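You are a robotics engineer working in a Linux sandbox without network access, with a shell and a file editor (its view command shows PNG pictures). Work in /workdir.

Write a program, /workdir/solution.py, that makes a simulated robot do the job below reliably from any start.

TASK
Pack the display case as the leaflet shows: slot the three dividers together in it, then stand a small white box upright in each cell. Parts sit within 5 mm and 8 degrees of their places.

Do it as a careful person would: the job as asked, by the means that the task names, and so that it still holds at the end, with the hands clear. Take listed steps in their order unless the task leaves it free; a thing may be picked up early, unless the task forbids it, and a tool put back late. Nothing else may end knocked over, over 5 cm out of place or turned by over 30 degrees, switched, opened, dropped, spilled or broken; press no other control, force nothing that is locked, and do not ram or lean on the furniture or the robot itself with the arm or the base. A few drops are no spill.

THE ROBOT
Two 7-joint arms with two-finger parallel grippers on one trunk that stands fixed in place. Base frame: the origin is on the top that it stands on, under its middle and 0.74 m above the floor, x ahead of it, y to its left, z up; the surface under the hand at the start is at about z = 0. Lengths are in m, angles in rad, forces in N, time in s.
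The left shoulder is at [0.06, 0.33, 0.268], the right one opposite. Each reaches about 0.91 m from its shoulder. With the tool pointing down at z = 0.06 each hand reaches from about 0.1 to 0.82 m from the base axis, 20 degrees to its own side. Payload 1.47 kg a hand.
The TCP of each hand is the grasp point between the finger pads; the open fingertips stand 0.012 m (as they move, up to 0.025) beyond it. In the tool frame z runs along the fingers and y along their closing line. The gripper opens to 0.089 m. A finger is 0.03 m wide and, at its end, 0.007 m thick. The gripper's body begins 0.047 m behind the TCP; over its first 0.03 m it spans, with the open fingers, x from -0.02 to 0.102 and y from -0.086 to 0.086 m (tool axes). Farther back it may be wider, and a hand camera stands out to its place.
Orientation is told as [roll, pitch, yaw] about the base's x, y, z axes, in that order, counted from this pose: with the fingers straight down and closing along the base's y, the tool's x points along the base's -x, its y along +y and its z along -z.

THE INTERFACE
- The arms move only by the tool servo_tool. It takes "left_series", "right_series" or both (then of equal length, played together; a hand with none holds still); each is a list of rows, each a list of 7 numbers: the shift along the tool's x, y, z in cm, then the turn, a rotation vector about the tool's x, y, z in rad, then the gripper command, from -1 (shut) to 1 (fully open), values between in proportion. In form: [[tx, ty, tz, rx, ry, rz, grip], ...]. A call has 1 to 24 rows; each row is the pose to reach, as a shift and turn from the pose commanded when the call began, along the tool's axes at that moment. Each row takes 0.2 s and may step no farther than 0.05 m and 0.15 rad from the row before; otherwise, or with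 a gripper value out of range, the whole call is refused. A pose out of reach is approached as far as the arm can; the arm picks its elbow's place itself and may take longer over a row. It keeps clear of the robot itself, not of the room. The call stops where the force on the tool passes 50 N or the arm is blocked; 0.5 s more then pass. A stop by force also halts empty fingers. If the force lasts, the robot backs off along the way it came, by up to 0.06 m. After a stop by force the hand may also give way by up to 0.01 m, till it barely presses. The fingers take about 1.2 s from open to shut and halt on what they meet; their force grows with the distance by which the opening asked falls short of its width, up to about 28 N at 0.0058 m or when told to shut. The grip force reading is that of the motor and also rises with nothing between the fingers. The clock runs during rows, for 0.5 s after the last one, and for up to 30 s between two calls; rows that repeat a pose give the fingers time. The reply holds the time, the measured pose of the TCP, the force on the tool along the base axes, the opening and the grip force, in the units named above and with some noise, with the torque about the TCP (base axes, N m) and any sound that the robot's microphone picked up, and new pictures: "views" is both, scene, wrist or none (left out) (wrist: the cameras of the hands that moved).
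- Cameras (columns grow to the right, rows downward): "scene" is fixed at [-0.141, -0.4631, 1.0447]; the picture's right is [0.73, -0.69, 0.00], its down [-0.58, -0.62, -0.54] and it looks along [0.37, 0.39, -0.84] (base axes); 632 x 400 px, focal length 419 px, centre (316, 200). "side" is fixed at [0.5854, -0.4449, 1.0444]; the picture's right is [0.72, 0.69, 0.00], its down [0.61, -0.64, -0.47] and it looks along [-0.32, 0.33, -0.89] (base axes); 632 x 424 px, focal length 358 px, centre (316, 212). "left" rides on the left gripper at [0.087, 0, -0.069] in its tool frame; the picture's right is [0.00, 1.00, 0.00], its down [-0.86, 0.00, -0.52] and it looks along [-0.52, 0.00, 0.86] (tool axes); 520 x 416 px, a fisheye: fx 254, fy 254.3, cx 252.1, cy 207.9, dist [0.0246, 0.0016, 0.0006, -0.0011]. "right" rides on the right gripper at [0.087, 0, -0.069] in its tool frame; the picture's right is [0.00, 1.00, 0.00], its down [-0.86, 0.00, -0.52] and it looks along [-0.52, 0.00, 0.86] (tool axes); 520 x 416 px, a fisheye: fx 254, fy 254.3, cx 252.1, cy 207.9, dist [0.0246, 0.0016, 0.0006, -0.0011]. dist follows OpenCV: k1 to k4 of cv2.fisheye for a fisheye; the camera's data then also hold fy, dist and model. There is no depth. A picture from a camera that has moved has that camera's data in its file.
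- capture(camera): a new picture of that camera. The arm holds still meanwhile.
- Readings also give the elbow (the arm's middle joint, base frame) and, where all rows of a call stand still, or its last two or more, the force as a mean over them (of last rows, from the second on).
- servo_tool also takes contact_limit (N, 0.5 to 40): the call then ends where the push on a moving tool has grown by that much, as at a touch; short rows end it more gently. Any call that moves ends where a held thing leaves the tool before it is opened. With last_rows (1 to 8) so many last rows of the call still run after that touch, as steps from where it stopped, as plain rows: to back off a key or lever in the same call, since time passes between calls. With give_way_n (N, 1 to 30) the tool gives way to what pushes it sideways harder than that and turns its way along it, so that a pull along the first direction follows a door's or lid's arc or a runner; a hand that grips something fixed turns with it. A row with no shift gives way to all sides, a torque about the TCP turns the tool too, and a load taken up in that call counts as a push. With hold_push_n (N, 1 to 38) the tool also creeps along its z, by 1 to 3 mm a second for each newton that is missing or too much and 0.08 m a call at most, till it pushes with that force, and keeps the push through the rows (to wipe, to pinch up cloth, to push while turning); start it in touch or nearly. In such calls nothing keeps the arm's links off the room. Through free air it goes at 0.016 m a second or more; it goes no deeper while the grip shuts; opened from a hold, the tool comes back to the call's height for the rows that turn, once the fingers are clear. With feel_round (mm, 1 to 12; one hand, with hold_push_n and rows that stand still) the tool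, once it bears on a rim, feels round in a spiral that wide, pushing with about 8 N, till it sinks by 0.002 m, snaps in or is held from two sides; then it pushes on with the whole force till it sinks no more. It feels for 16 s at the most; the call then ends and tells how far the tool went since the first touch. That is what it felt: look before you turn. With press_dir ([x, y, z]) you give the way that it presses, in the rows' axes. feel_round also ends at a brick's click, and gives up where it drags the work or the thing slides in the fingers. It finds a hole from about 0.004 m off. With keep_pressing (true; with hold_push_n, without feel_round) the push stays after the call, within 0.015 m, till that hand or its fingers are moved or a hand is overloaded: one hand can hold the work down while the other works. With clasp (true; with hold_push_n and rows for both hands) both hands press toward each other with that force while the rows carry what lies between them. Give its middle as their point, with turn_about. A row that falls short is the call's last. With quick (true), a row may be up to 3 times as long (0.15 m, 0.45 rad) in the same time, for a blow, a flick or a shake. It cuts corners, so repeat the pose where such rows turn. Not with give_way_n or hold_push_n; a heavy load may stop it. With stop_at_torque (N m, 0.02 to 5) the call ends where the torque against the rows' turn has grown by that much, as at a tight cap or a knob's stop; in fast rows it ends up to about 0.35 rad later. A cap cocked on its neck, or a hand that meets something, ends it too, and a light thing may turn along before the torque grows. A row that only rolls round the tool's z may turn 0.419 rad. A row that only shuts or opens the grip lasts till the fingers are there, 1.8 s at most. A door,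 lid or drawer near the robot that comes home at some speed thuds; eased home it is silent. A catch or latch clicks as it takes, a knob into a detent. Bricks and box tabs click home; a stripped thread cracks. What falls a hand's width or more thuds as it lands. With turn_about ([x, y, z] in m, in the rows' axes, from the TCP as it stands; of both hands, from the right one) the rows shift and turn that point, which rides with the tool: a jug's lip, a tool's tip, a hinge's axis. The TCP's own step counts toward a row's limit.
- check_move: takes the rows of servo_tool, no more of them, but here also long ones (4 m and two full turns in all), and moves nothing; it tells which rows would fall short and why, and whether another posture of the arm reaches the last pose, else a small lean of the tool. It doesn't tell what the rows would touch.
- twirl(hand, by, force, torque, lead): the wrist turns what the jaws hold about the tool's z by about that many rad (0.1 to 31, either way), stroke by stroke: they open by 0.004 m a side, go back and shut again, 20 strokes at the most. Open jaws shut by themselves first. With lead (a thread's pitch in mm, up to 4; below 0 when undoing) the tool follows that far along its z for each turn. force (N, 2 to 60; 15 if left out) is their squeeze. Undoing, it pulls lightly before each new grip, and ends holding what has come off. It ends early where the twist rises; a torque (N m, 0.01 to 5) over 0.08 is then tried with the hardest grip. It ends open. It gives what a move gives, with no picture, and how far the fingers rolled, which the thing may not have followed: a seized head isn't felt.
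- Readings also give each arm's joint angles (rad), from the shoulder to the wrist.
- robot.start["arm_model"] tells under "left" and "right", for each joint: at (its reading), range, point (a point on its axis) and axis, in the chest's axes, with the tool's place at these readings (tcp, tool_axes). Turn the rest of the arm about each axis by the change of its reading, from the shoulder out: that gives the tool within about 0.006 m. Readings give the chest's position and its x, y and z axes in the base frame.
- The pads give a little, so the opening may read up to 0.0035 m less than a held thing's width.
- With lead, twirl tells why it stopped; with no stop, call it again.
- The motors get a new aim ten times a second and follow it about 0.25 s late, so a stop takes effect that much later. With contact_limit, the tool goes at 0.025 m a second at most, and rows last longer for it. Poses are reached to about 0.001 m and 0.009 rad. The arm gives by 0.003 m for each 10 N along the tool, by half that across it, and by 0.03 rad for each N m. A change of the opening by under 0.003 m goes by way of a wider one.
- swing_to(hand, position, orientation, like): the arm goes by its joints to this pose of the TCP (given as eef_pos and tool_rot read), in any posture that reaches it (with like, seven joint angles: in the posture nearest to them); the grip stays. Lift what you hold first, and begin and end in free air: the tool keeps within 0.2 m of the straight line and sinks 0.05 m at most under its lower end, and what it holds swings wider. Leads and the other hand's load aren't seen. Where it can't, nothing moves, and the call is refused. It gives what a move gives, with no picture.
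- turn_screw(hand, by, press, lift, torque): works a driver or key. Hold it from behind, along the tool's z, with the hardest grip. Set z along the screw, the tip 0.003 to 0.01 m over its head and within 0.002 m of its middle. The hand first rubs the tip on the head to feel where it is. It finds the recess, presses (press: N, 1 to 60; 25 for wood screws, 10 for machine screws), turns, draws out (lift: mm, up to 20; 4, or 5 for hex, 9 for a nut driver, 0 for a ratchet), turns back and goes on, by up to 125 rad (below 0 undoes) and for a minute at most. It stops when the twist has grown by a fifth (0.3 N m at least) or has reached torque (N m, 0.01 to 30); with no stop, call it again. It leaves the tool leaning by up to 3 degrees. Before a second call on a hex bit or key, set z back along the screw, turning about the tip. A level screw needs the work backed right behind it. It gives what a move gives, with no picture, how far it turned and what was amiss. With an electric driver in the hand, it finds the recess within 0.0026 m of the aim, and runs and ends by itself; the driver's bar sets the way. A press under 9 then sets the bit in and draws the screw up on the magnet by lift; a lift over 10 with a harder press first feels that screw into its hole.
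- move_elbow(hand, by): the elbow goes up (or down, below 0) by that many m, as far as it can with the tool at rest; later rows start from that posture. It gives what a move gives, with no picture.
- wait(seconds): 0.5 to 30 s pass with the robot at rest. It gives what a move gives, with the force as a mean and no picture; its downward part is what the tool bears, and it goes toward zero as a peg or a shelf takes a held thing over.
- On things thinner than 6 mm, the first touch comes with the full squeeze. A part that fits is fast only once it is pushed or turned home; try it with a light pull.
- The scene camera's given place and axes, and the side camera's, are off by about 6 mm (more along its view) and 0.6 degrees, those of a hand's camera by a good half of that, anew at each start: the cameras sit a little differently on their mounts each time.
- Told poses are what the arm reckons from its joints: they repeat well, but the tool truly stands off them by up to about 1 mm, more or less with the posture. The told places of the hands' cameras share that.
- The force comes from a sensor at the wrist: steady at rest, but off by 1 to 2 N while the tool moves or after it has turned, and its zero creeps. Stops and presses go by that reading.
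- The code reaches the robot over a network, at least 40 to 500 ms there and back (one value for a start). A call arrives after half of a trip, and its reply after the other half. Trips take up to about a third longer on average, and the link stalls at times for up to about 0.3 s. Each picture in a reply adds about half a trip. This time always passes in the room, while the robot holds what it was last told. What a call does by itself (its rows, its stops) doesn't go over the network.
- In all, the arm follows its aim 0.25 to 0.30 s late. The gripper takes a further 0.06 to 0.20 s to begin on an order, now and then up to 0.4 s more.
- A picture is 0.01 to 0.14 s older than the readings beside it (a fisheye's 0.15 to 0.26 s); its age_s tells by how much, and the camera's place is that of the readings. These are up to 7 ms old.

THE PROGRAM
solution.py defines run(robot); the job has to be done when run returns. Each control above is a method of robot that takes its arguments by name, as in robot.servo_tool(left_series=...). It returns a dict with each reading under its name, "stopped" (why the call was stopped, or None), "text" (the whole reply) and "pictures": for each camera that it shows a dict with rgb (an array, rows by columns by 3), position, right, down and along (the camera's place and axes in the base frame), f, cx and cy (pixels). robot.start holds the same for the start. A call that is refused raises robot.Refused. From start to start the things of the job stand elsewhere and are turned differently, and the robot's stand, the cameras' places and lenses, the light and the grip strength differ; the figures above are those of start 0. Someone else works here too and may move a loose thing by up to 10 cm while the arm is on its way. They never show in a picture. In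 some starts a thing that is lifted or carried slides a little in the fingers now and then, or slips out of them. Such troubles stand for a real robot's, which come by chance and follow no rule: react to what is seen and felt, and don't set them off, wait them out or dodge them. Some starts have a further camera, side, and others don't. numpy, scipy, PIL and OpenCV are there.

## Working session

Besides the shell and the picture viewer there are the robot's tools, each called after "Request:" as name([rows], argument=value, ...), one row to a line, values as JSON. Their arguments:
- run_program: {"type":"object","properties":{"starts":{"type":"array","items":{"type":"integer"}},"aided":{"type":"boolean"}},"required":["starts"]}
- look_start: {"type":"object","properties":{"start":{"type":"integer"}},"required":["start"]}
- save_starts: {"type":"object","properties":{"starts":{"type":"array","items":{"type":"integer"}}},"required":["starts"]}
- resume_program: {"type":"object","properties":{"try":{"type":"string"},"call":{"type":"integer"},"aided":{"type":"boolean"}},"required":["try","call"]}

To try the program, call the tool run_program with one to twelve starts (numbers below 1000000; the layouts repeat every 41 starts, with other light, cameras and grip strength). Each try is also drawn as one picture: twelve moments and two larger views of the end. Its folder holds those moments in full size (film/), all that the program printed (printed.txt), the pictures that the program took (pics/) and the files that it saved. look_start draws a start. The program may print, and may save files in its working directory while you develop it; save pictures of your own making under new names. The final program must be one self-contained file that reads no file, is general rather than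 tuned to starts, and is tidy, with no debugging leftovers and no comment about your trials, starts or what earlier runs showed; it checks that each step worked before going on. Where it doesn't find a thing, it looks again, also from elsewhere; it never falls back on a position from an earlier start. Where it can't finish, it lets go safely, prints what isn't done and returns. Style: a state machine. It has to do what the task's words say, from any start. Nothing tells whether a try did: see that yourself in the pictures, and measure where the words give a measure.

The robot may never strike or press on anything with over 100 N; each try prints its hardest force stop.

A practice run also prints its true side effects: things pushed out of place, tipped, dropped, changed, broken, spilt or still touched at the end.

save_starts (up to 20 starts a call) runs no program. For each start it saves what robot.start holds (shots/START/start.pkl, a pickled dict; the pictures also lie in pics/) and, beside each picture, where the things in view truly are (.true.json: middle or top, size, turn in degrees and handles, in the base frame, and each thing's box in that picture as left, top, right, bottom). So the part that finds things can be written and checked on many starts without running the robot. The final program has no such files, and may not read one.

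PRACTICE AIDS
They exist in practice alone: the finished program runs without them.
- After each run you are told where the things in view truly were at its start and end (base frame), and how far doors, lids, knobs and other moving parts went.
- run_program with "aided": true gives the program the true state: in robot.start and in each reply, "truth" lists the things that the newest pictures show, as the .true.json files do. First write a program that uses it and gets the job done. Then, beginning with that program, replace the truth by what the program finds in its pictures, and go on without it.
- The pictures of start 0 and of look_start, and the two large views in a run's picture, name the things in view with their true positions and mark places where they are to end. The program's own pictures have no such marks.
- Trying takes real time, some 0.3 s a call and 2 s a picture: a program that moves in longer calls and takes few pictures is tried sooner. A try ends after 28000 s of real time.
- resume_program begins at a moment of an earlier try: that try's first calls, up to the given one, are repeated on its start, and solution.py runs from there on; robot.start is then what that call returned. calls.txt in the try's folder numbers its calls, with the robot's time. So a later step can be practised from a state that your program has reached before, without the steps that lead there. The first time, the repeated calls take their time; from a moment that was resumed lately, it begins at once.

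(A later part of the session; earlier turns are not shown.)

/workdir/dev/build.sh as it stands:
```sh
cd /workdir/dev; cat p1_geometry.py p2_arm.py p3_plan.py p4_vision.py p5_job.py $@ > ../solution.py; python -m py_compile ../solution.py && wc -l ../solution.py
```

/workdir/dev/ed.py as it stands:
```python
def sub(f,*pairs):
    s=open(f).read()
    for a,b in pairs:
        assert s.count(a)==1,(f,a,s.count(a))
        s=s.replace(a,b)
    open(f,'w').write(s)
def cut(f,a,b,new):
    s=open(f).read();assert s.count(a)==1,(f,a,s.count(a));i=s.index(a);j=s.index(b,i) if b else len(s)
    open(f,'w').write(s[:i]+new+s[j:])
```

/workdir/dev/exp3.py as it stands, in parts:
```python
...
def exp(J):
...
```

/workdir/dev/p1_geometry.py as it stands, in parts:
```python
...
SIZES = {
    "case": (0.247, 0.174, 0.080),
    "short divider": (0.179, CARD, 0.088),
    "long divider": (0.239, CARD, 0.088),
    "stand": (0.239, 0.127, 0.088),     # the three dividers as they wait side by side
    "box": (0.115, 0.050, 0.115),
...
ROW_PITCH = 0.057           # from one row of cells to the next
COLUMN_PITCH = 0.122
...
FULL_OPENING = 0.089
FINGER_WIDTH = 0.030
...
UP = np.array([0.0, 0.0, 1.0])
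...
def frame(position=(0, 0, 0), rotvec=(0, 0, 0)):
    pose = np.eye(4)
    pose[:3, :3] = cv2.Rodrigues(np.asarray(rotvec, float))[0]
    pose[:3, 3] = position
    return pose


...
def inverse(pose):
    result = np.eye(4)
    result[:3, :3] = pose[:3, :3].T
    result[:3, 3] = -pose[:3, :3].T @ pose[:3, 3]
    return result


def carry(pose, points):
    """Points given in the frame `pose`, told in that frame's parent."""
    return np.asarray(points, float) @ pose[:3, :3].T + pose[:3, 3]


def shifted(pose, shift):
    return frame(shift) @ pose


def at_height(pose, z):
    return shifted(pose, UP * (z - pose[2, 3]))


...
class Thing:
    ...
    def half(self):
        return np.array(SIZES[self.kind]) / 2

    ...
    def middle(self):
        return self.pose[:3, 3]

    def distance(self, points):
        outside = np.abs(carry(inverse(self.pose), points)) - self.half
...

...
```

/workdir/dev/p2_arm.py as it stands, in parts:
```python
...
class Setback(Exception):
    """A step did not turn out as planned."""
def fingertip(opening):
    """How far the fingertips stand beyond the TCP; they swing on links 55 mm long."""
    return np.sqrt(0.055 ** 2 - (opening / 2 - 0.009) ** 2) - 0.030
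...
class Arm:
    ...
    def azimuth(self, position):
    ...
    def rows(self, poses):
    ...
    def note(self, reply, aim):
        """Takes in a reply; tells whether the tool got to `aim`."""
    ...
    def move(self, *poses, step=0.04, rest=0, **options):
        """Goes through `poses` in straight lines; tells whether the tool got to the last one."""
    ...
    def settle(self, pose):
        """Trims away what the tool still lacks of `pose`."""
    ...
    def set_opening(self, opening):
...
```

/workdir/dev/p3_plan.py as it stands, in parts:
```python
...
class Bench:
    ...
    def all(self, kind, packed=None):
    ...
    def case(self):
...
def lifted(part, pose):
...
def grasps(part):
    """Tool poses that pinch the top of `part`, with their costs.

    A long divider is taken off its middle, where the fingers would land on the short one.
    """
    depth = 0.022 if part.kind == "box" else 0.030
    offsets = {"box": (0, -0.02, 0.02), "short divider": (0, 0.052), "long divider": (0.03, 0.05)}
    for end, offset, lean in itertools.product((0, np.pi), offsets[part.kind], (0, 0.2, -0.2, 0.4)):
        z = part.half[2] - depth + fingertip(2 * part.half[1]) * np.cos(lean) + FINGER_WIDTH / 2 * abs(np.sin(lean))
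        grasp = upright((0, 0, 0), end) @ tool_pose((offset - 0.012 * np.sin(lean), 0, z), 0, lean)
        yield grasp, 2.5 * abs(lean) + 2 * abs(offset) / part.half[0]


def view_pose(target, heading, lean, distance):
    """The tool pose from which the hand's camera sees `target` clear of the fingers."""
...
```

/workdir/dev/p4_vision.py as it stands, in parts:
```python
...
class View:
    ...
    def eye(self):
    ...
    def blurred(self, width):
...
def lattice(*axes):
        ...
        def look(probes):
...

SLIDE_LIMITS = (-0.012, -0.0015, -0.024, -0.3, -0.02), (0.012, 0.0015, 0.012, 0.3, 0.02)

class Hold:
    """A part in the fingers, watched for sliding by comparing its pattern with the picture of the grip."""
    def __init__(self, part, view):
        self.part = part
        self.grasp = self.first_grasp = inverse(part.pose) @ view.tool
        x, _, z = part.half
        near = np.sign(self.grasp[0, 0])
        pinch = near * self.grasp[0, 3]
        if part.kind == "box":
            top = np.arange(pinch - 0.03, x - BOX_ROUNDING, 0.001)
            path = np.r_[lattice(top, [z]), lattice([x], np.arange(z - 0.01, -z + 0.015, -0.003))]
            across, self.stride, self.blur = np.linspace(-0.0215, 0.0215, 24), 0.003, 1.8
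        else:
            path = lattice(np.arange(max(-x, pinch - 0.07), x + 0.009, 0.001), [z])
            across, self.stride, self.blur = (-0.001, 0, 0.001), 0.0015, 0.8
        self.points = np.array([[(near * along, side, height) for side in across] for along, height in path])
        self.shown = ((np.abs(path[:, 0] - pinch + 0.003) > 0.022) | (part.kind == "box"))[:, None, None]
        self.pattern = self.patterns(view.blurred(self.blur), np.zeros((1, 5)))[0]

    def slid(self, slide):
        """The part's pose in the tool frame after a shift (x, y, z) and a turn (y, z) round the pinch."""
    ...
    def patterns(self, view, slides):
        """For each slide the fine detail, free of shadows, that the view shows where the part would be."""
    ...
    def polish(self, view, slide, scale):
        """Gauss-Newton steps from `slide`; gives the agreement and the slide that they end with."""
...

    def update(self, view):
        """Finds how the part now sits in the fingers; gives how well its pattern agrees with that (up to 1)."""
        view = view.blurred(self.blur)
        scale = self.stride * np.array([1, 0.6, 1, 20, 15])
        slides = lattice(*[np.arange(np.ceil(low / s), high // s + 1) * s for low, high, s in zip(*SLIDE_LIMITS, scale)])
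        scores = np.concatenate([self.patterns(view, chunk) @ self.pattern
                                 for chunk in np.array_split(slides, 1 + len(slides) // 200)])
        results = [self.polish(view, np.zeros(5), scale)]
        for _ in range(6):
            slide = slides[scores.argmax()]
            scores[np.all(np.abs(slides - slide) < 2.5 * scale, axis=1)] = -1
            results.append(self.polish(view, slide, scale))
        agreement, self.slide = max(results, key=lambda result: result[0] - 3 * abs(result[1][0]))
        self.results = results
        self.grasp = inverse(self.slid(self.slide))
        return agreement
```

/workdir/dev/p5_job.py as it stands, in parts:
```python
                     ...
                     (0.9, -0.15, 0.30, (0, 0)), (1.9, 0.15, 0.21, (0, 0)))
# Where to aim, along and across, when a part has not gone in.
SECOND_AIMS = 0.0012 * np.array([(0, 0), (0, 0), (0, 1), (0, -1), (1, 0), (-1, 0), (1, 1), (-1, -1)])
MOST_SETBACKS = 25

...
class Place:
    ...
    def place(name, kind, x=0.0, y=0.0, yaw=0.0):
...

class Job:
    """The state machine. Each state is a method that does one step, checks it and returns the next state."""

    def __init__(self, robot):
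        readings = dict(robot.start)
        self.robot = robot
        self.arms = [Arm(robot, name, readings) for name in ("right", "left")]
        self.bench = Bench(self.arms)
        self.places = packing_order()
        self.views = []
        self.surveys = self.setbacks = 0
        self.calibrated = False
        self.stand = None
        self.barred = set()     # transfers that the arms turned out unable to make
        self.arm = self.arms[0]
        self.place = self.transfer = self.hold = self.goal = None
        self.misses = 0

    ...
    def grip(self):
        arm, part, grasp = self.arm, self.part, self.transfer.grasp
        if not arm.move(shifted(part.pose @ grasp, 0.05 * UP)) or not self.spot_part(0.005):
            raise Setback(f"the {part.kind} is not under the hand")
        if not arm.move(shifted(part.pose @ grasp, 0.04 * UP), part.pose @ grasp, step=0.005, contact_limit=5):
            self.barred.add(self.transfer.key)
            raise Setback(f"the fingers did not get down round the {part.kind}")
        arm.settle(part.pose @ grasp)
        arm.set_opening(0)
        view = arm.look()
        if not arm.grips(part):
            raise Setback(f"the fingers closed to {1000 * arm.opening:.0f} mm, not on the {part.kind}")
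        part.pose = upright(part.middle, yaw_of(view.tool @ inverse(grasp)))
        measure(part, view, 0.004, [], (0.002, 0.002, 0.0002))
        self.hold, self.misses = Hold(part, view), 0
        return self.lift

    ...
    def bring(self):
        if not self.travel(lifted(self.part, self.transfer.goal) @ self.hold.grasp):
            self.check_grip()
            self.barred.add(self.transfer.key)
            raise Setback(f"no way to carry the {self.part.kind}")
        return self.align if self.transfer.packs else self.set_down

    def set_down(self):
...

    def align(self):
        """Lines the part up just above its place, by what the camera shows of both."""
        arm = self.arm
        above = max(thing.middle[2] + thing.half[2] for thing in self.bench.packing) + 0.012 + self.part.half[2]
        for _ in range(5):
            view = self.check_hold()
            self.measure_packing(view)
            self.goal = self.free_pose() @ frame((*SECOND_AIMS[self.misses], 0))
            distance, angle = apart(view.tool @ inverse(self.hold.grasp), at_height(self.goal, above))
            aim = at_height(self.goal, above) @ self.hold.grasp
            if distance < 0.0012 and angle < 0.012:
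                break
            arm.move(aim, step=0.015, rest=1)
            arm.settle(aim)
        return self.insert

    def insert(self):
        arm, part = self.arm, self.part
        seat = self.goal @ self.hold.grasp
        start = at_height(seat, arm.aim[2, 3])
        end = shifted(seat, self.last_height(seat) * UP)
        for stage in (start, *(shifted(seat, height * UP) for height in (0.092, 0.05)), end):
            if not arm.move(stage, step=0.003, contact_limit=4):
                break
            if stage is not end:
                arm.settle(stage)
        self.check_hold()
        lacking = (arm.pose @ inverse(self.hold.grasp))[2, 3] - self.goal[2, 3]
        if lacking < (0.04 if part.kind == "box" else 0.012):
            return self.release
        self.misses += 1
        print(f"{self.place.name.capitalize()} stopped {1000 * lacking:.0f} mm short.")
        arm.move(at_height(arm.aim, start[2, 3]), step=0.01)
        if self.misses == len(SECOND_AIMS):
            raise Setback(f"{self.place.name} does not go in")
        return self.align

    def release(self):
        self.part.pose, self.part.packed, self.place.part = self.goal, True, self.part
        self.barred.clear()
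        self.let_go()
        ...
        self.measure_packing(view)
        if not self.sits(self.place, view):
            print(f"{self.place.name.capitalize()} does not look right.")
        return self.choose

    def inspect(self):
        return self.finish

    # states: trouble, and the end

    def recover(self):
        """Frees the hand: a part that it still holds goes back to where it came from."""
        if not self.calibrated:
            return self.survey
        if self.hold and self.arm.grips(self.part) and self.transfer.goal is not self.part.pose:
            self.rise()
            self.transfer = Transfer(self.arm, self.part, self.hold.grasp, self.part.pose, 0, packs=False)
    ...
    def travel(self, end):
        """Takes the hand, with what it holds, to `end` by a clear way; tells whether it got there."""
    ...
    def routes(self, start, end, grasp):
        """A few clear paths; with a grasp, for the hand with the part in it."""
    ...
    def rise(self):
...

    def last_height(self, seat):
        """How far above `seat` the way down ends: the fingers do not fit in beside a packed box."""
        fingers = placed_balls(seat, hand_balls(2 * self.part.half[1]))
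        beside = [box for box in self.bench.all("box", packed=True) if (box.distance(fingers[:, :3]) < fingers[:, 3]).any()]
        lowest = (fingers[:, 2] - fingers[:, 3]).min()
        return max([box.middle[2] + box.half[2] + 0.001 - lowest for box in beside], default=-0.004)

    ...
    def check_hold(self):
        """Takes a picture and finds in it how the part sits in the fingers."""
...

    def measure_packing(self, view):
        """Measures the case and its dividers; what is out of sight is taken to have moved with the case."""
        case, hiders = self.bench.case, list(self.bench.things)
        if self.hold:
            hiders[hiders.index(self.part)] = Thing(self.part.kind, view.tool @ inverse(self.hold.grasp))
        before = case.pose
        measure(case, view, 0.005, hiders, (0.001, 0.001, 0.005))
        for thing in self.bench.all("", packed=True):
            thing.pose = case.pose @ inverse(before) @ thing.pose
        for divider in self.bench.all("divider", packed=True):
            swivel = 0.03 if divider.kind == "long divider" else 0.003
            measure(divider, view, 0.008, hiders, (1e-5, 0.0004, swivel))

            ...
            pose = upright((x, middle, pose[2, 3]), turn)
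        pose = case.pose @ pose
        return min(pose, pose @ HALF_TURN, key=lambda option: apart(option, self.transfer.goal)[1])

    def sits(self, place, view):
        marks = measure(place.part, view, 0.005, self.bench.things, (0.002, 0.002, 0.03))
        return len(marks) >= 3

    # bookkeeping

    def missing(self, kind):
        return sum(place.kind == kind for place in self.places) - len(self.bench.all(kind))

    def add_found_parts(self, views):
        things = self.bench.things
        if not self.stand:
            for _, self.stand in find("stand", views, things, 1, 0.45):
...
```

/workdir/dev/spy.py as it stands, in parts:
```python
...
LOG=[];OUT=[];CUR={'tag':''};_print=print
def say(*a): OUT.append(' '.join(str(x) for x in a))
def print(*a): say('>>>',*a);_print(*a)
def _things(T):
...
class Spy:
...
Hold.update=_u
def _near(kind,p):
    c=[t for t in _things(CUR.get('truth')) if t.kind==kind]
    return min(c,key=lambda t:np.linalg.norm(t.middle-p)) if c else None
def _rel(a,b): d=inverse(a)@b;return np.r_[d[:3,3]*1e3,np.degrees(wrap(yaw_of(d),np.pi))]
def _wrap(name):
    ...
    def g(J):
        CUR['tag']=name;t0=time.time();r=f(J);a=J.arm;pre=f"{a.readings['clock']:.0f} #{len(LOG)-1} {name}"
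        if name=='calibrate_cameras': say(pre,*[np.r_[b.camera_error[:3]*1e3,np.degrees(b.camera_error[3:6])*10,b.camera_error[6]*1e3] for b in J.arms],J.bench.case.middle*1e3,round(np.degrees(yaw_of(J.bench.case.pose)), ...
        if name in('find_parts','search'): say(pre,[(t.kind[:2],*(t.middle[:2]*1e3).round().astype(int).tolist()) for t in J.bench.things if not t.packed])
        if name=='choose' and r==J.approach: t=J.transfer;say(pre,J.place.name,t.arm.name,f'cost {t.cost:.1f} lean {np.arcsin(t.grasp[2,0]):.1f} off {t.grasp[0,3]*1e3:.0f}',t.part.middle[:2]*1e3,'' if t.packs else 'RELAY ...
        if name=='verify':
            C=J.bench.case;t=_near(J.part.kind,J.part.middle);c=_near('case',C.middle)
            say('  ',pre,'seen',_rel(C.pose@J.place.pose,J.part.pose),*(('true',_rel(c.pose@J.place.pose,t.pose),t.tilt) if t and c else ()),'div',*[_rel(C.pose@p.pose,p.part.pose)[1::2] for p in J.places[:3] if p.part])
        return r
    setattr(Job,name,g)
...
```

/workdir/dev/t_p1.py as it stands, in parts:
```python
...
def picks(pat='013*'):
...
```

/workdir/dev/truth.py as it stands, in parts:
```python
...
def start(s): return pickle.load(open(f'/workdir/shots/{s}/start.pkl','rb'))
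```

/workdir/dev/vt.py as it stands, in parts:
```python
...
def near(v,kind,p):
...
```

```bash
cd /workdir/dev; cat > t_h1.py <<'E'
from t_p1 import *
out=[]
for s,W in picks('01*'):
    part=W[3].part;g=W[2];H=Hold(part,g)
    def loc(v):
        t=near(v,part.kind,v.tool[:3,3]-(0,0,.05));return carry(H.first_grasp@inverse(v.tool),t.middle),t.tilt
    p0,_=loc(g)
    for v in (W[4],):
        if v.tag!='align': continue
        a=H.update(v);p,tilt=loc(v);est=(H.first_grasp@H.slid(H.slide))[:3,3]
        a0=H.patterns(v.blurred(H.blur),np.zeros((1,5)))[0]@H.pattern
        e=(est-(p-p0))*1e3
        out.append((s,g.i,part,g,v,p-p0,tilt))
        if np.abs(p-p0).max()>.0016 or tilt>0 or np.abs(e).max()>1.5: print(s,g.i,part.kind[:3],'l%.1f o%.0f'%(np.arcsin(H.first_grasp[2,0]),H.first_grasp[0,3]*np.sign(H.first_grasp[0,0])*1e3),'true',((p-p0)*1e3).round(),tilt,'err',e.round(1),'pitch %.1f a %.2f a0 %.2f'%(np.degrees(H.slide[3]),a,a0))
for o in out:
    for v in o[3:5]: v.rgb=v.rgb.astype(np.float16);v.clear=v.clear.astype(np.uint8)
pickle.dump(out,open('/workdir/data/holds.pkl','wb'));print(len(out))
E
time python t_h1.py
```

```text
18 27 lon l-0.0 o30 true [-1.  2. -3.] 3 err [ 0.2 -1.7 -0.7] pitch 2.5 a 0.90 a0 0.15
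18 43 box l0.0 o-0 true [-0. -1. -8.] 1 err [-0.1  1.3 -0.6] pitch -0.6 a 0.81 a0 0.49
18 60 box l-0.0 o1 true [2. 1. 0.] 0 err [-1.5 -1.  -0.2] pitch -0.0 a 0.87 a0 0.86
18 83 box l0.0 o1 true [-0.  1. -6.] 0 err [ 0.8 -0.4  0.7] pitch -0.4 a 0.86 a0 0.59
18 91 box l0.0 o1 true [  1.  -2. -13.] 0 err [-1.   1.9 -0.1] pitch 0.8 a 0.85 a0 0.21
2 30 lon l0.0 o30 true [-1. -1. -3.] 0 err [-0.1  0.4 -0.6] pitch 3.0 a 0.86 a0 0.10
2 46 box l-0.0 o1 true [ 1.  0. -6.] 0 err [-1.6 -0.1 -0.4] pitch 0.6 a 0.92 a0 0.70
2 63 box l-0.0 o-1 true [ 0.  1. -9.] 2 err [-0.6 -0.9 -0.8] pitch 0.4 a 0.92 a0 0.51
2 72 box l-0.0 o-0 true [-1.  1. -9.] 0 err [ 0.5 -0.6 -1.3] pitch -1.0 a 0.82 a0 0.52
2 80 box l-0.0 o-0 true [-0.  0. -2.] 1 err [ 0.1 -0.3 -0.9] pitch -0.0 a 0.91 a0 0.86
2 93 box l-0.0 o2 true [0. 1. 1.] 1 err [-0.2 -1.  -0.8] pitch 0.5 a 0.84 a0 0.84
41 20 sho l-0.2 o3 true [-2.  0.  0.] 0 err [ 1.8 -0.  -0.1] pitch -0.0 a 0.97 a0 0.96
41 36 lon l-0.0 o30 true [-2.  0.  0.] 0 err [ 1.9 -0.1 -0.6] pitch -0.1 a 0.91 a0 0.91
47 22 sho l-0.2 o54 true [-0.  0.  0.] 0 err [-1.8  1.2 -4.6] pitch -2.0 a 0.75 a0 0.59
54 67 box l-0.0 o1 true [-1.  2. -0.] 0 err [ 0.6 -2.3 -0. ] pitch 0.3 a 0.80 a0 0.79
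54 75 box l-0.0 o0 true [-1.  2. -0.] 1 err [ 0.9 -1.5  0.3] pitch 0.1 a 0.87 a0 0.87
56 77 box l0.0 o0 true [-1. -0.  1.] 1 err [ 0.8  0.4 -0.6] pitch 0.1 a 0.78 a0 0.78
63 20 sho l-0.2 o2 true [-1.  1.  1.] 0 err [ 1.5 -0.5 -0.7] pitch -0.4 a 0.94 a0 0.92
63 60 box l0.0 o-0 true [ 0. -2.  0.] 0 err [-0.1  1.8 -0.8] pitch -0.3 a 0.87 a0 0.86
63 76 box l-0.0 o-0 true [  0.   1. -12.] 0 err [-0.2 -1.1 -0.6] pitch 0.4 a 0.87 a0 0.32
68 20 sho l0.0 o-1 true [-0. -0. -6.] 1 err [ 0.1  0.3 -0.1] pitch 0.2 a 0.96 a0 -0.03
70 83 box l0.4 o-25 true [ 1.  0. -0.] 1 err [ 1.8 -0.4  0.4] pitch -2.8 a 0.61 a0 0.60
74 28 lon l0.0 o30 true [ 0. -1.  0.] 1 err [-0.3  0.9 -0.2] pitch -0.0 a 0.94 a0 0.94
74 36 lon l0.0 o30 true [-1. -2. -0.] 0 err [1.4 1.6 0.1] pitch 0.0 a 0.90 a0 0.90
74 87 box l-0.0 o-0 true [-1.  0. -7.] 0 err [ 0.3 -0.5 -0.4] pitch -0.5 a 0.87 a0 0.57
79 39 lon l0.0 o29 true [-0.  1. -0.] 1 err [ 0.6 -0.7  0. ] pitch -0.1 a 0.96 a0 0.95
79 55 box l0.0 o-0 true [2. 1. 0.] 0 err [-1.8 -0.5 -0.6] pitch -0.3 a 0.92 a0 0.92
94
real	4m24.376s
user	5m3.325s
sys	0m7.115s
```

```bash
cd /workdir/dev; cp p5_job.py p5_job_v3.py; cat > e1.py <<'E'
from ed import *
cut('p4_vision.py','''    def update(self, view):''',None,'''    def update(self, view):
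        """Finds how the part now sits in the fingers; gives how well its pattern agrees with that (up to 1)."""
        view = view.blurred(self.blur)
        unmoved = self.patterns(view, [self.slide])[0] @ self.pattern
        if unmoved > 0.85:
            return unmoved
        scale = self.stride * np.array([1, 0.6, 1, 20, 15])
        slides = lattice(*[np.arange(np.ceil(low / s), high // s + 1) * s for low, high, s in zip(*SLIDE_LIMITS, scale)])
        scores = np.concatenate([self.patterns(view, chunk) @ self.pattern
                                 for chunk in np.array_split(slides, 1 + len(slides) // 200)])
        results = [(unmoved, self.slide), self.polish(view, self.slide, scale)]
        for _ in range(6):
            slide = slides[scores.argmax()]
            scores[np.all(np.abs(slides - slide) < 2.5 * scale, axis=1)] = -1
            results.append(self.polish(view, slide, scale))

        def doubt(result):
            """A slide is believed only if it explains the picture much better; parts slide down, not along."""
            along, _, _, pitch, _ = change = result[1] - self.slide
            return np.log(1.02 - result[0]) + 0.45 * change.any() + (along / 0.006) ** 2 + (pitch / 0.2) ** 2

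        agreement, self.slide = min(results, key=doubt)
        self.grasp = inverse(self.slid(self.slide))
        return agreement
''')
sub('p4_vision.py',('''        self.pattern = self.patterns(view.blurred(self.blur), np.zeros((1, 5)))[0]''','''        self.slide = np.zeros(5)
        self.pattern = self.patterns(view.blurred(self.blur), [self.slide])[0]'''),
 ('SLIDE_LIMITS = (-0.012, -0.0015, -0.024, -0.3, -0.02), (0.012, 0.0015, 0.012, 0.3, 0.02)','SLIDE_LIMITS = (-0.009, -0.0015, -0.024, -0.25, -0.02), (0.009, 0.0015, 0.012, 0.25, 0.02)'))
sub('p3_plan.py',('''2.5 * abs(lean) + 2 * abs(offset) / part.half[0]''','''2.5 * abs(lean) + 4 * (abs(offset) - offsets[part.kind][0]) / part.half[0]'''))
cut('p5_job.py','# Where to aim, along','MOST_SETBACKS =','')
sub('p5_job.py',('''class Job:
''','''class Aiming:
    """Learns from where a part is stopped how far the aim at its place is off."""

    def __init__(self, place, goal):
        """`goal` is the part's pose in the frame of the case."""
        self.errors = lattice(np.arange(-18, 19), np.arange(-12, 13)) * 0.0005
        self.odds = (1 + np.sum((self.errors / (0.003, 0.002)) ** 2, axis=1)) ** -2
        # How far short it stops if it is too far toward its +x, +y, -x or -y.
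        if place.kind == "box":
            beyond = carry(goal, np.r_[np.eye(3)[:2], -np.eye(3)[:2]] * (COLUMN_PITCH, ROW_PITCH, 0))
            self.ledges = np.where((np.abs(beyond) > np.array(SIZES["case"]) / 2).any(axis=1), 0.077, 0.088)
        else:
            self.ledges = np.array([0.078, 0.042, 0.078, 0.042])

    def shortfalls(self, aim):
        off = self.errors + aim
        return ((np.c_[off, -off] > 0.0012) * self.ledges).max(axis=1)

    def best(self):
        return max(self.errors, key=lambda aim: self.odds[self.shortfalls(aim) == 0].sum())

    def learn(self, aim, shortfall):
        expected = self.shortfalls(aim)
        self.odds *= np.where(expected == 0, 0.002, 0.1 + np.exp(-((expected - shortfall) / 0.008) ** 2))


class Job:
'''),
('''        self.place = self.transfer = self.hold = self.goal = None
''','''        self.place = self.transfer = self.hold = self.aiming = None
'''),
('''        self.hold, self.misses = Hold(part, view), 0''','''        self.hold = Hold(part, view)'''),
('''        return self.align if self.transfer.packs else self.set_down
''','''        self.aiming, self.misses = Aiming(self.place, inverse(self.bench.case.pose) @ self.transfer.goal), 0
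        return self.align if self.transfer.packs else self.set_down
'''))
cut('p5_job.py','    def align(self):','    # states: trouble','''    def align(self):
        """Holds the part level just above its place."""
        self.check_hold()
        self.arm.move(self.hovering(self.transfer.goal) @ self.hold.grasp, step=0.015)
        self.check_hold()
        return self.insert

    def insert(self):
        """Lowers the part gently; where it meets something, it is lifted again for a better aim."""
        arm, aim = self.arm, self.aiming.best()
        goal = self.transfer.goal @ frame((*aim, 0))
        stages = [self.hovering(goal), shifted(goal, 0.094 * UP), shifted(goal, 0.05 * UP)]
        if self.part.kind == "box" and self.misses > 1:
            stages[1:2] = self.corner_first(goal)
        for stage in stages:
            if not arm.move(stage @ self.hold.grasp, step=0.003, contact_limit=INSERTION_FORCE):
                break
            arm.settle(stage @ self.hold.grasp)
        else:
            seat = goal @ self.hold.grasp
            arm.move(shifted(seat, self.last_height(seat) * UP), step=0.003, contact_limit=INSERTION_FORCE)
        self.check_hold()
        shortfall = (arm.pose @ inverse(self.hold.grasp))[2, 3] - goal[2, 3]
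        if shortfall < (0.05 if self.part.kind == "box" else 0.03):
            return self.release
        self.aiming.learn(aim, shortfall)
        self.misses += 1
        arm.move(at_height(arm.aim, (self.hovering(goal) @ self.hold.grasp)[2, 3]), step=0.01)
        if self.misses == MOST_MISSES:
            raise Setback(f"{self.place.name} does not go in")
        return self.insert

    def release(self):
        self.arm.set_opening(self.arm.opening + 0.011)
        self.hold, self.part.pose = None, self.transfer.goal
        return self.press

    def press(self):
        """Pushes the part home with the shut fingers, and feels how high its top then stands."""
        arm, part = self.arm, self.part
        touch = part.pose @ frame((0, 0.0035, 0)) @ self.transfer.grasp
        tips = carry(touch, lattice((-FINGER_WIDTH / 2, FINGER_WIDTH / 2), [0], [fingertip(0)]))
        touch = shifted(touch, (part.middle[2] + part.half[2] - tips[:, 2].min()) * UP)
        arm.move(at_height(arm.aim, touch[2, 3] + 0.012), step=0.01)
        arm.set_opening(0)
        if arm.opening < 0.001:
            arm.move(shifted(touch, 0.008 * UP), shifted(touch, -0.007 * UP), step=0.002, contact_limit=INSERTION_FORCE)
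        excess = arm.pose[2, 3] - touch[2, 3]
        if abs(excess) > 0.003:
            raise Setback(f"the top of {self.place.name} is {1000 * excess:.0f} mm off its height")
        part.packed, self.place.part = True, part
        self.barred.clear()
        self.rise()
        return self.choose

    def inspect(self):
        return self.finish

''')
cut('p5_job.py','    def measure_packing(self, view):','    # bookkeeping','')
sub('p5_job.py',('MOST_SETBACKS = 25','INSERTION_FORCE = 7     # N\nMOST_MISSES = 16\nMOST_SETBACKS = 25'),
('''    def last_height(self, seat):''','''    def hovering(self, goal):
        """The part's pose over `goal`, clear of all that is in the case."""
        top = max(thing.middle[2] + thing.half[2] for thing in self.bench.packing)
        return at_height(goal, max(top, 0.091) + 0.012 + self.part.half[2])

    def corner_first(self, goal):
        """Poses by which a box enters with the corner by the short divider, and so parts the long ones."""
        x, _, z = self.part.half
        inward = np.sign((self.bench.case.middle - goal[:3, 3]) @ goal[:3, 0])
        corner = frame((inward * x, 0, 0.005 - z))
        tipped = goal @ corner @ frame(rotvec=(0, inward * 0.11, 0)) @ inverse(corner)
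        return [shifted(tipped, 0.094 * UP), shifted(tipped, 0.080 * UP), shifted(goal, 0.080 * UP)]

    def look_round(self, target, count, distance):
        """Up to `count` views of `target` from different sides."""
        arm, views = self.arm, []
        for turn, lean in ROUND_VIEWS:
            pose = view_pose(target, arm.azimuth(target) + turn, lean, distance)
            if len(views) < count and self.travel(at_height(pose, max(pose[2, 3], LOOKOUT_HEIGHT))):
                views.append(arm.look())
        return views

    def last_height(self, seat):'''),
('''INSERTION_FORCE = 7''','''ROUND_VIEWS = ((-1.5, -0.2), (0, 0.75), (1.5, -0.2), (0, -0.2), (-0.9, 0.65), (0.9, 0.65), (0, 0.3), (-1.5, 0.1),
               (1.5, 0.1), (0, 1.0))
LOOKOUT_HEIGHT = 0.23
INSERTION_FORCE = 7'''))
sub('spy.py',('''        if name=='verify':
            C=J.bench.case;t=_near(J.part.kind,J.part.middle);c=_near('case',C.middle)
            say('  ',pre,'seen',_rel(C.pose@J.place.pose,J.part.pose),*(('true',_rel(c.pose@J.place.pose,t.pose),t.tilt) if t and c else ()),'div',*[_rel(C.pose@p.pose,p.part.pose)[1::2] for p in J.places[:3] if p.part])
''','''        if name=='press': say('  ',pre,'misses',J.misses)
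'''),('''def _near(''','''_learn=Aiming.learn
def _l(s,aim,sh): say('   miss',aim*1e3,round(sh*1e3,1));_learn(s,aim,sh)
Aiming.learn=_l
def _near('''))
E
python e1.py; cat > exp4.py <<'E'

# forced drops, to gather pictures of fallen parts
_bring=Job.bring
def drop(J,rng,lo=.03,hi=1):
    a=J.arm;end=lifted(J.part,J.transfer.goal)@J.hold.grasp
    path=next(filter(a.can_follow,J.routes(a.aim,end,J.hold.grasp)))
    k=int(rng.uniform(lo,hi)*len(path));first=max(0,k-8)
    if first: a.move(*path[:first],step=.048)
    rest=(path[first:]+[path[-1]]*6)[:16];rows=a.rows(rest)
    for r in rows[a.name+'_series'][max(0,k-first-1):]: r[6]=1 if J.part.kind=='box' else -.5
    a.asked_opening=FULL_OPENING;a.note(J.robot.servo_tool(**rows),rest[-1]);say('DROP at',k,'of',len(path),path[k][:2,3]*1e3)
    return path[k][:3,3]
def bring(J):
    if not hasattr(J,'rng'):
        J.rng=np.random.default_rng(int(J.robot.start['pictures']['scene']['rgb'].sum()));J.keep=J.rng.choice([0,0,1,2,3,3]);J.n=0;J.spoilt=J.keep<3;J.boxes=0
    J.n+=1
    if J.n<=J.keep or(not J.spoilt and J.n%2): return _bring(J)
    p=drop(J,J.rng);part=J.part;J.hold=None;J.bench.things.remove(part);J.place.part=part
    CUR['tag']='far';J.look_round(np.r_[(p[:2]+J.arm.pose[:2,3])/2,.03],2,.40)
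    c=[t for t in _things(LOG[-1]['truth']+LOG[-2]['truth']) if t.kind==part.kind and all(np.linalg.norm(t.middle-o.middle)>.012 for o in J.bench.all(part.kind))]
    if c:
        t=min(c,key=lambda t:np.linalg.norm(t.middle-p));say('LANDED',part.kind,t.middle*1e3,t.tilt)
        if t.tilt>3 or t.middle[2]>.06 or part.kind!='box':
            CUR['tag']='close';J.look_round(t.middle+J.rng.normal(0,.01,3),4,.30)
        t.pose=t.pose@frame(rotvec=(np.radians(t.tilt),0,0));t.packed=True;J.bench.things.append(t)
        if J.bench.case.distance(t.middle*(1,1,0))<.05: J.spoilt=True
    J.boxes+=part.kind=='box'
    return J.choose if J.boxes<(3 if J.keep<3 else 5) else J.finish
Job.bring=bring
MOST_SETBACKS=4
E
sh build.sh spy.py exp4.py
```

```text
1610 ../solution.py
```

Request:
run_program(starts=[82,83,85,86,87,89,91,92,93,94,96,98], aided=true)

```text
start 82: the program ran to its end; ended at 986 s after 507 calls; force stops 0; side effects: cocktail box was dropped, not set down; cocktail box was dropped, not set down; cocktail box was dropped, not set down; picture: runs/016_start82/film.png
truly, at the start (base frame, m): short divider middle [0.191, 0.439, 0.052], turned -96.0 degrees; long divider middle [0.252, 0.433, 0.052], turned -96.0 degrees; long divider middle [0.314, 0.427, 0.052], turned -96.0 degrees; small white box middle [0.408, 0.034, 0.058], turned 77.0 degrees; small white box middle [0.057, -0.206, 0.058], turned 139.0 degrees; small white box middle [0.195, -0.149, 0.058], turned -129.0 degrees; small white box middle [0.331, -0.174, 0.058], turned -156.0 degrees; small white box middle [0.4, 0.186, 0.058], turned -96.0 degrees; small white box middle [0.564, -0.308, 0.058], turned -113.0 degrees; leaflet middle [0.581, 0.136, 0.133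], turned -90.0 degrees; display case middle [0.235, 0.1, 0.04], turned -90.0 degrees; marker pen middle [0.57, -0.47, 0.009], turned -25.0 degrees; divider stand middle [0.252, 0.433, 0.015], turned -96.0 degrees
truly, at the end (base frame, m): short divider middle [0.233, 0.1, 0.047], turned -180.0 degrees; long divider middle [0.205, 0.1, 0.047], turned 90.0 degrees; long divider middle [0.262, 0.1, 0.047], turned -90.0 degrees; small white box middle [0.292, 0.04, 0.061], turned 90.0 degrees; small white box middle [0.235, 0.039, 0.061], turned 90.0 degrees; small white box middle [0.176, 0.038, 0.061], turned -90.0 degrees; small white box middle [0.323, -0.218, 0.025], turned -130.0 degrees; small white box middle [0.407, 0.175, 0.025], turned -91.0 degrees; small white box middle [0.47, -0.249, 0.025], turned -113.0 degrees
The case is packed.

start 83: the program ran to its end; ended at 769 s after 375 calls; force stops 0; side effects: none; picture: runs/016_start83/film.png
truly, at the start (base frame, m): short divider middle [0.246, 0.586, 0.052], turned -103.0 degrees; long divider middle [0.306, 0.573, 0.052], turned -103.0 degrees; long divider middle [0.366, 0.559, 0.052], turned -103.0 degrees; small white box middle [0.162, 0.007, 0.058], turned -18.0 degrees; small white box middle [0.107, -0.162, 0.058], turned 16.0 degrees; small white box middle [0.325, -0.009, 0.058], turned -70.0 degrees; small white box middle [0.319, -0.225, 0.058], turned 82.0 degrees; small white box middle [0.442, 0.128, 0.058], turned -85.0 degrees; small white box middle [0.435, -0.09, 0.058], turned -70.0 degrees; divider stand middle [0.306, 0.573, 0.015], turned -103.0 degrees; leaflet middle [0.605, 0.224, 0.133], turned -92.0 degrees; display case middle [0.285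, 0.25, 0.04], turned -90.0 degrees
truly, at the end (base frame, m): short divider middle [0.222, 0.524, 0.032], turned -105.0 degrees; long divider middle [0.216, 0.282, 0.071], turned 123.0 degrees; long divider middle [0.4, 0.275, 0.065], turned 168.0 degrees; small white box middle [0.133, 0.068, 0.025], turned -49.0 degrees; small white box middle [0.107, -0.162, 0.058], turned 16.0 degrees; small white box middle [0.332, 0.012, 0.058], turned -172.0 degrees; small white box middle [0.319, -0.225, 0.058], turned 82.0 degrees; small white box middle [0.442, 0.128, 0.058], turned -85.0 degrees; small white box middle [0.35, 0.158, 0.138], turned 72.0 degrees
Not in place: the near right box, the middle left box, the middle right box.

start 85: the program ran to its end; ended at 6686 s after 4055 calls; force stops 0; side effects: none; picture: runs/016_start85/film.png
truly, at the start (base frame, m): short divider middle [0.133, 0.1, 0.052], turned -115.0 degrees; long divider middle [0.189, 0.074, 0.052], turned -115.0 degrees; long divider middle [0.246, 0.048, 0.052], turned -115.0 degrees; small white box middle [0.121, -0.182, 0.058], turned -60.0 degrees; small white box middle [0.177, -0.677, 0.058], turned 110.0 degrees; small white box middle [0.211, -0.465, 0.058], turned -76.0 degrees; small white box middle [0.318, -0.644, 0.058], turned -103.0 degrees; small white box middle [0.52, -0.532, 0.058], turned 4.0 degrees; small white box middle [0.52, -0.691, 0.058], turned 89.0 degrees; leaflet middle [0.548, -0.246, 0.133], turned -78.0 degrees; display case middle [0.285, -0.25, 0.04], turned -90.0 degrees; divider stand middle [0.189, 0.074, 0.015], turned -115.0 degrees
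truly, at the end (base frame, m): short divider middle [0.286, -0.249, 0.047], turned -180.0 degrees; long divider middle [0.315, -0.249, 0.047], turned -90.0 degrees; long divider middle [0.258, -0.249, 0.047], turned -90.0 degrees; small white box middle [0.057, -0.095, 0.025], turned -143.0 degrees; small white box middle [0.285, -0.331, 0.116], turned 125.0 degrees; small white box middle [0.211, -0.465, 0.058], turned -76.0 degrees; small white box middle [0.445, -0.338, 0.054], turned 103.0 degrees; small white box middle [0.52, -0.532, 0.058], turned 4.0 degrees; small white box middle [0.238, -0.203, 0.146], turned 158.0 degrees
Setback: no arm can bring the near right box
Setback: no arm can bring the middle left box
Setback: no arm can bring the middle left box
Setback: no arm can bring the middle left box
Not in place: the middle left box, the middle right box.

start 86: the program ran to its end; ended at 4627 s after 1882 calls; force stops 0; side effects: cocktail box was dropped, not set down; cocktail box was dropped, not set down; cocktail box was dropped, not set down; picture: runs/016_start86/film.png
truly, at the start (base frame, m): short divider middle [0.333, 0.411, 0.052], turned -75.0 degrees; long divider middle [0.393, 0.427, 0.052], turned -75.0 degrees; long divider middle [0.453, 0.443, 0.052], turned -75.0 degrees; small white box middle [0.127, -0.002, 0.058], turned 62.0 degrees; small white box middle [0.082, -0.193, 0.058], turned 35.0 degrees; small white box middle [0.469, 0.124, 0.058], turned 112.0 degrees; small white box middle [0.251, -0.135, 0.058], turned 136.0 degrees; small white box middle [0.472, -0.119, 0.058], turned 163.0 degrees; small white box middle [0.372, -0.273, 0.058], turned 93.0 degrees; display case middle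 [0.285, 0.15, 0.04], turned -90.0 degrees; leaflet middle [0.629, 0.157, 0.133], turned -89.0 degrees; divider stand middle [0.393, 0.427, 0.015], turned -75.0 degrees
truly, at the end (base frame, m): short divider middle [0.287, 0.151, 0.047], turned 0.0 degrees; long divider middle [0.315, 0.152, 0.047], turned -90.0 degrees; long divider middle [0.258, 0.152, 0.047], turned -90.0 degrees; small white box middle [0.1, -0.068, 0.058], turned 144.0 degrees; small white box middle [0.214, -0.104, 0.025], turned 41.0 degrees; small white box middle [0.342, 0.091, 0.061], turned 90.0 degrees; small white box middle [0.406, -0.034, 0.039], turned -174.0 degrees; small white box middle [0.274, 0.152, 0.149], turned -89.0 degrees; small white box middle [0.343, -0.234, 0.025], turned 136.0 degrees
The case is packed.

start 87: the program ran to its end; ended at 395 s after 211 calls; force stops 0; side effects: none; picture: runs/016_start87/film.png
truly, at the start (base frame, m): short divider middle [0.186, 0.147, 0.052], turned -112.0 degrees; long divider middle [0.244, 0.124, 0.052], turned -112.0 degrees; long divider middle [0.301, 0.101, 0.052], turned -112.0 degrees; small white box middle [0.177, -0.437, 0.058], turned -172.0 degrees; small white box middle [0.111, -0.753, 0.058], turned -154.0 degrees; small white box middle [0.483, -0.748, 0.058], turned -76.0 degrees; small white box middle [0.396, -0.577, 0.058], turned -38.0 degrees; small white box middle [0.454, -0.264, 0.058], turned 29.0 degrees; small white box middle [0.215, -0.543, 0.058], turned 31.0 degrees; leaflet middle [0.629, -0.2, 0.133], turned -90.0 degrees; display case middle [0.285, -0.25, 0.04], turned -90.0 degrees; divider stand middle [0.244, 0.124, 0.015], turned -112.0 degrees
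truly, at the end (base frame, m): short divider middle [0.285, -0.249, 0.047], turned -180.0 degrees; long divider middle [0.314, -0.25, 0.047], turned -90.0 degrees; long divider middle [0.301, 0.101, 0.052], turned -112.0 degrees; small white box middle [0.177, -0.437, 0.058], turned -172.0 degrees; small white box middle [0.111, -0.753, 0.058], turned -154.0 degrees; small white box middle [0.483, -0.748, 0.058], turned -76.0 degrees; small white box middle [0.396, -0.577, 0.058], turned -38.0 degrees; small white box middle [0.454, -0.264, 0.058], turned 29.0 degrees; small white box middle [0.215, -0.543, 0.058], turned 31.0 degrees
The long divider is not where it was.
The long divider is not where it was.
The long divider is not where it was.
The long divider is not where it was.
Not in place: the near long divider, the far left box, the far right box, the near left box, the near right box, the middle left box, the middle right box.

start 89: the program ran to its end; ended at 1736 s after 1038 calls; force stops 0; side effects: none; picture: runs/016_start89/film.png
truly, at the start (base frame, m): short divider middle [0.121, 0.025, 0.052], turned -82.0 degrees; long divider middle [0.183, 0.034, 0.052], turned -82.0 degrees; long divider middle [0.244, 0.043, 0.052], turned -82.0 degrees; small white box middle [0.133, -0.47, 0.058], turned 157.0 degrees; small white box middle [0.124, -0.635, 0.058], turned 176.0 degrees; small white box middle [0.31, -0.548, 0.058], turned 172.0 degrees; small white box middle [0.505, -0.548, 0.058], turned 56.0 degrees; small white box middle [0.451, -0.379, 0.058], turned 82.0 degrees; small white box middle [0.37, -0.643, 0.058], turned 169.0 degrees; leaflet middle [0.629, -0.232, 0.133], turned -88.0 degrees;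 divider stand middle [0.183, 0.034, 0.015], turned -82.0 degrees; display case middle [0.285, -0.25, 0.04], turned -90.0 degrees
truly, at the end (base frame, m): short divider middle [0.284, -0.25, 0.047], turned 0.0 degrees; long divider middle [0.313, -0.25, 0.047], turned -90.0 degrees; long divider middle [0.256, -0.25, 0.047], turned -90.0 degrees; small white box middle [0.214, -0.493, 0.058], turned 3.0 degrees; small white box middle [0.124, -0.635, 0.058], turned 176.0 degrees; small white box middle [0.231, -0.317, 0.145], turned -125.0 degrees; small white box middle [0.47, -0.229, 0.025], turned -86.0 degrees; small white box middle [0.343, -0.311, 0.061], turned 90.0 degrees; small white box middle [0.414, -0.441, 0.058], turned -175.0 degrees
The case is packed.

start 91: the program ran to its end; ended at 789 s after 466 calls; force stops 0; side effects: none; picture: runs/016_start91/film.png
truly, at the start (base frame, m): short divider middle [0.369, 0.492, 0.052], turned -77.0 degrees; long divider middle [0.43, 0.506, 0.052], turned -77.0 degrees; long divider middle [0.49, 0.521, 0.052], turned -77.0 degrees; small white box middle [0.135, -0.07, 0.058], turned 162.0 degrees; small white box middle [0.075, -0.192, 0.058], turned -89.0 degrees; small white box middle [0.282, -0.104, 0.058], turned -96.0 degrees; small white box middle [0.213, -0.278, 0.058], turned 91.0 degrees; small white box middle [0.429, -0.096, 0.058], turned 9.0 degrees; small white box middle [0.47, -0.244, 0.058], turned 70.0 degrees; leaflet middle [0.607, 0.17, 0.133], turned -91.0 degrees; display case middle [0.285, 0.15, 0.04], turned -90.0 degrees; divider stand middle [0.43, 0.506, 0.015], turned -77.0 degrees
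truly, at the end (base frame, m): short divider middle [0.287, 0.151, 0.047], turned 0.0 degrees; long divider middle [0.315, 0.152, 0.047], turned -90.0 degrees; long divider middle [0.258, 0.151, 0.047], turned -90.0 degrees; small white box middle [0.077, 0.14, 0.025], turned -84.0 degrees; small white box middle [0.285, 0.09, 0.061], turned -90.0 degrees; small white box middle [0.229, 0.09, 0.061], turned -90.0 degrees; small white box middle [0.23, -0.166, 0.058], turned 128.0 degrees; small white box middle [0.438, -0.063, 0.058], turned 10.0 degrees; small white box middle [0.342, 0.089, 0.061], turned 90.0 degrees
The case is packed.

start 92: the program ran to its end; ended at 653 s after 370 calls; force stops 0; side effects: cocktail box was dropped, not set down; cocktail box was dropped, not set down; cocktail box was dropped, not set down; picture: runs/016_start92/film.png
truly, at the start (base frame, m): short divider middle [0.32, 0.506, 0.052], turned -119.0 degrees; long divider middle [0.374, 0.476, 0.052], turned -119.0 degrees; long divider middle [0.428, 0.445, 0.052], turned -119.0 degrees; small white box middle [0.475, -0.106, 0.058], turned -25.0 degrees; small white box middle [0.279, -0.058, 0.058], turned -141.0 degrees; small white box middle [0.466, 0.087, 0.058], turned -97.0 degrees; small white box middle [0.307, -0.294, 0.058], turned -13.0 degrees; small white box middle [0.067, -0.153, 0.058], turned 78.0 degrees; small white box middle [0.489, -0.293, 0.058], turned 119.0 degrees; leaflet middle [0.616, 0.19, 0.133], turned -88.0 degrees; display case middle [0.285, 0.15, 0.04], turned -90.0 degrees; divider stand middle [0.374, 0.476, 0.015], turned -119.0 degrees
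truly, at the end (base frame, m): short divider middle [0.285, 0.148, 0.047], turned 180.0 degrees; long divider middle [0.325, 0.318, 0.017], turned 175.0 degrees; long divider middle [0.321, 0.327, 0.02], turned 170.0 degrees; small white box middle [0.269, 0.057, 0.061], turned -118.0 degrees; small white box middle [0.279, -0.058, 0.058], turned -141.0 degrees; small white box middle [0.461, 0.151, 0.025], turned -88.0 degrees; small white box middle [0.307, -0.294, 0.058], turned -13.0 degrees; small white box middle [0.067, -0.153, 0.058], turned 78.0 degrees; small white box middle [0.321, -0.17, 0.058], turned -7.0 degrees
Setback: the box slipped out of the fingers
Not in place: the near right box, the middle left box, the middle right box.

start 93: the program ran to its end; ended at 667 s after 357 calls; force stops 0; side effects: none; picture: runs/016_start93/film.png
truly, at the start (base frame, m): short divider middle [0.34, 0.589, 0.052], turned -80.0 degrees; long divider middle [0.401, 0.6, 0.052], turned -80.0 degrees; long divider middle [0.462, 0.611, 0.052], turned -80.0 degrees; small white box middle [0.246, -0.014, 0.058], turned -98.0 degrees; small white box middle [0.137, -0.031, 0.058], turned 106.0 degrees; small white box middle [0.344, -0.014, 0.058], turned -101.0 degrees; small white box middle [0.52, -0.009, 0.058], turned -76.0 degrees; small white box middle [0.099, -0.173, 0.058], turned 29.0 degrees; small white box middle [0.467, -0.214, 0.058], turned -152.0 degrees; divider stand middle [0.401, 0.6, 0.015], turned -80.0 degrees; leaflet middle [0.627, 0.288, 0.133], turned -87.0 degrees; display case middle [0.285, 0.25, 0.04], turned -90.0 degrees
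truly, at the end (base frame, m): short divider middle [0.287, 0.279, 0.005], turned -117.0 degrees; long divider middle [0.276, 0.506, 0.01], turned -92.0 degrees; long divider middle [0.252, 0.274, 0.046], turned -87.0 degrees; small white box middle [0.246, -0.014, 0.058], turned -98.0 degrees; small white box middle [0.282, 0.193, 0.078], turned 92.0 degrees; small white box middle [0.344, -0.014, 0.058], turned -101.0 degrees; small white box middle [0.358, 0.18, 0.138], turned 79.0 degrees; small white box middle [0.108, -0.157, 0.058], turned 33.0 degrees; small white box middle [0.467, -0.214, 0.058], turned -152.0 degrees
Not in place: the near right box, the middle left box, the middle right box.

start 94: the program ran to its end; ended at 672 s after 398 calls; force stops 0; side effects: none; picture: runs/016_start94/film.png
truly, at the start (base frame, m): short divider middle [0.171, 0.501, 0.052], turned -58.0 degrees; long divider middle [0.223, 0.534, 0.052], turned -58.0 degrees; long divider middle [0.276, 0.567, 0.052], turned -58.0 degrees; small white box middle [0.194, -0.015, 0.058], turned -122.0 degrees; small white box middle [0.057, -0.19, 0.058], turned 99.0 degrees; small white box middle [0.441, 0.128, 0.058], turned -118.0 degrees; small white box middle [0.312, -0.271, 0.058], turned -75.0 degrees; small white box middle [0.449, -0.04, 0.058], turned 165.0 degrees; small white box middle [0.448, -0.184, 0.058], turned -88.0 degrees; leaflet middle [0.612, 0.281, 0.133], turned -91.0 degrees; display case middle [0.285, 0.25, 0.04], turned -90.0 degrees; divider stand middle [0.223, 0.534, 0.015], turned -58.0 degrees
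truly, at the end (base frame, m): short divider middle [0.304, 0.318, 0.052], turned 17.0 degrees; long divider middle [0.295, 0.301, 0.061], turned -94.0 degrees; long divider middle [0.254, 0.272, 0.052], turned -83.0 degrees; small white box middle [0.205, -0.036, 0.058], turned 6.0 degrees; small white box middle [0.057, -0.19, 0.058], turned 99.0 degrees; small white box middle [0.263, 0.192, 0.049], turned -90.0 degrees; small white box middle [0.312, -0.271, 0.058], turned -75.0 degrees; small white box middle [0.449, -0.04, 0.058], turned 165.0 degrees; small white box middle [0.309, 0.01, 0.025], turned -150.0 degrees
Setback: the box slipped out of the fingers
Not in place: the near right box, the middle left box, the middle right box.

start 96: the program ran to its end; ended at 310 s after 191 calls; force stops 0; side effects: none; picture: runs/016_start96/film.png
truly, at the start (base frame, m): short divider middle [0.197, 0.463, 0.052], turned -117.0 degrees; long divider middle [0.252, 0.435, 0.052], turned -117.0 degrees; long divider middle [0.307, 0.406, 0.052], turned -117.0 degrees; small white box middle [0.11, -0.121, 0.058], turned 77.0 degrees; small white box middle [0.255, -0.374, 0.058], turned -99.0 degrees; small white box middle [0.3, -0.161, 0.058], turned 45.0 degrees; small white box middle [0.349, -0.309, 0.058], turned 75.0 degrees; small white box middle [0.441, -0.103, 0.058], turned -94.0 degrees; small white box middle [0.449, -0.308, 0.058], turned 96.0 degrees; leaflet middle [0.616, 0.156, 0.133], turned -86.0 degrees; display case middle [0.285, 0.1, 0.04], turned -90.0 degrees; divider stand middle [0.252, 0.435, 0.015], turned -117.0 degrees; marker pen middle [0.62, -0.47, 0.009], turned -25.0 degrees
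truly, at the end (base frame, m): short divider middle [0.275, 0.142, 0.091], turned -164.0 degrees; long divider middle [0.251, 0.436, 0.052], turned -117.0 degrees; long divider middle [0.298, 0.421, 0.032], turned -117.0 degrees; small white box middle [0.11, -0.121, 0.058], turned 77.0 degrees; small white box middle [0.255, -0.374, 0.058], turned -99.0 degrees; small white box middle [0.3, -0.161, 0.058], turned 45.0 degrees; small white box middle [0.349, -0.309, 0.058], turned 75.0 degrees; small white box middle [0.441, -0.103, 0.058], turned -94.0 degrees; small white box middle [0.449, -0.308, 0.058], turned 96.0 degrees
Setback: the long divider slipped out of the fingers
The long divider is not where it was.
The long divider is not where it was.
The long divider is not where it was.
Not in place: the far long divider, the near long divider, the far left box, the far right box, the near left box, the near right box, the middle left box, the middle right box.

start 98: the program ran to its end; ended at 635 s after 382 calls; force stops 0; side effects: none; picture: runs/016_start98/film.png
truly, at the start (base frame, m): short divider middle [0.245, 0.557, 0.052], turned -86.0 degrees; long divider middle [0.307, 0.561, 0.052], turned -86.0 degrees; long divider middle [0.369, 0.564, 0.052], turned -86.0 degrees; small white box middle [0.15, -0.134, 0.058], turned -94.0 degrees; small white box middle [0.283, -0.187, 0.058], turned -119.0 degrees; small white box middle [0.45, 0.292, 0.058], turned -104.0 degrees; small white box middle [0.297, -0.034, 0.058], turned -174.0 degrees; small white box middle [0.423, -0.109, 0.058], turned -92.0 degrees; small white box middle [0.525, -0.101, 0.058], turned -103.0 degrees; display case middle [0.285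, 0.25, 0.04], turned -90.0 degrees; divider stand middle [0.307, 0.561, 0.015], turned -86.0 degrees; leaflet middle [0.633, 0.224, 0.133], turned -90.0 degrees
truly, at the end (base frame, m): short divider middle [0.284, 0.251, 0.047], turned -180.0 degrees; long divider middle [0.265, 0.388, 0.047], turned -180.0 degrees; long divider middle [0.313, 0.25, 0.047], turned -90.0 degrees; small white box middle [0.25, 0.185, 0.107], turned -90.0 degrees; small white box middle [0.283, -0.187, 0.058], turned -119.0 degrees; small white box middle [0.454, 0.296, 0.025], turned -86.0 degrees; small white box middle [0.297, -0.034, 0.058], turned -174.0 degrees; small white box middle [0.423, -0.109, 0.058], turned -92.0 degrees; small white box middle [0.413, 0.136, 0.058], turned 155.0 degrees
The long divider is not where it was.
Not in place: the near right box, the middle left box, the middle right box.
```

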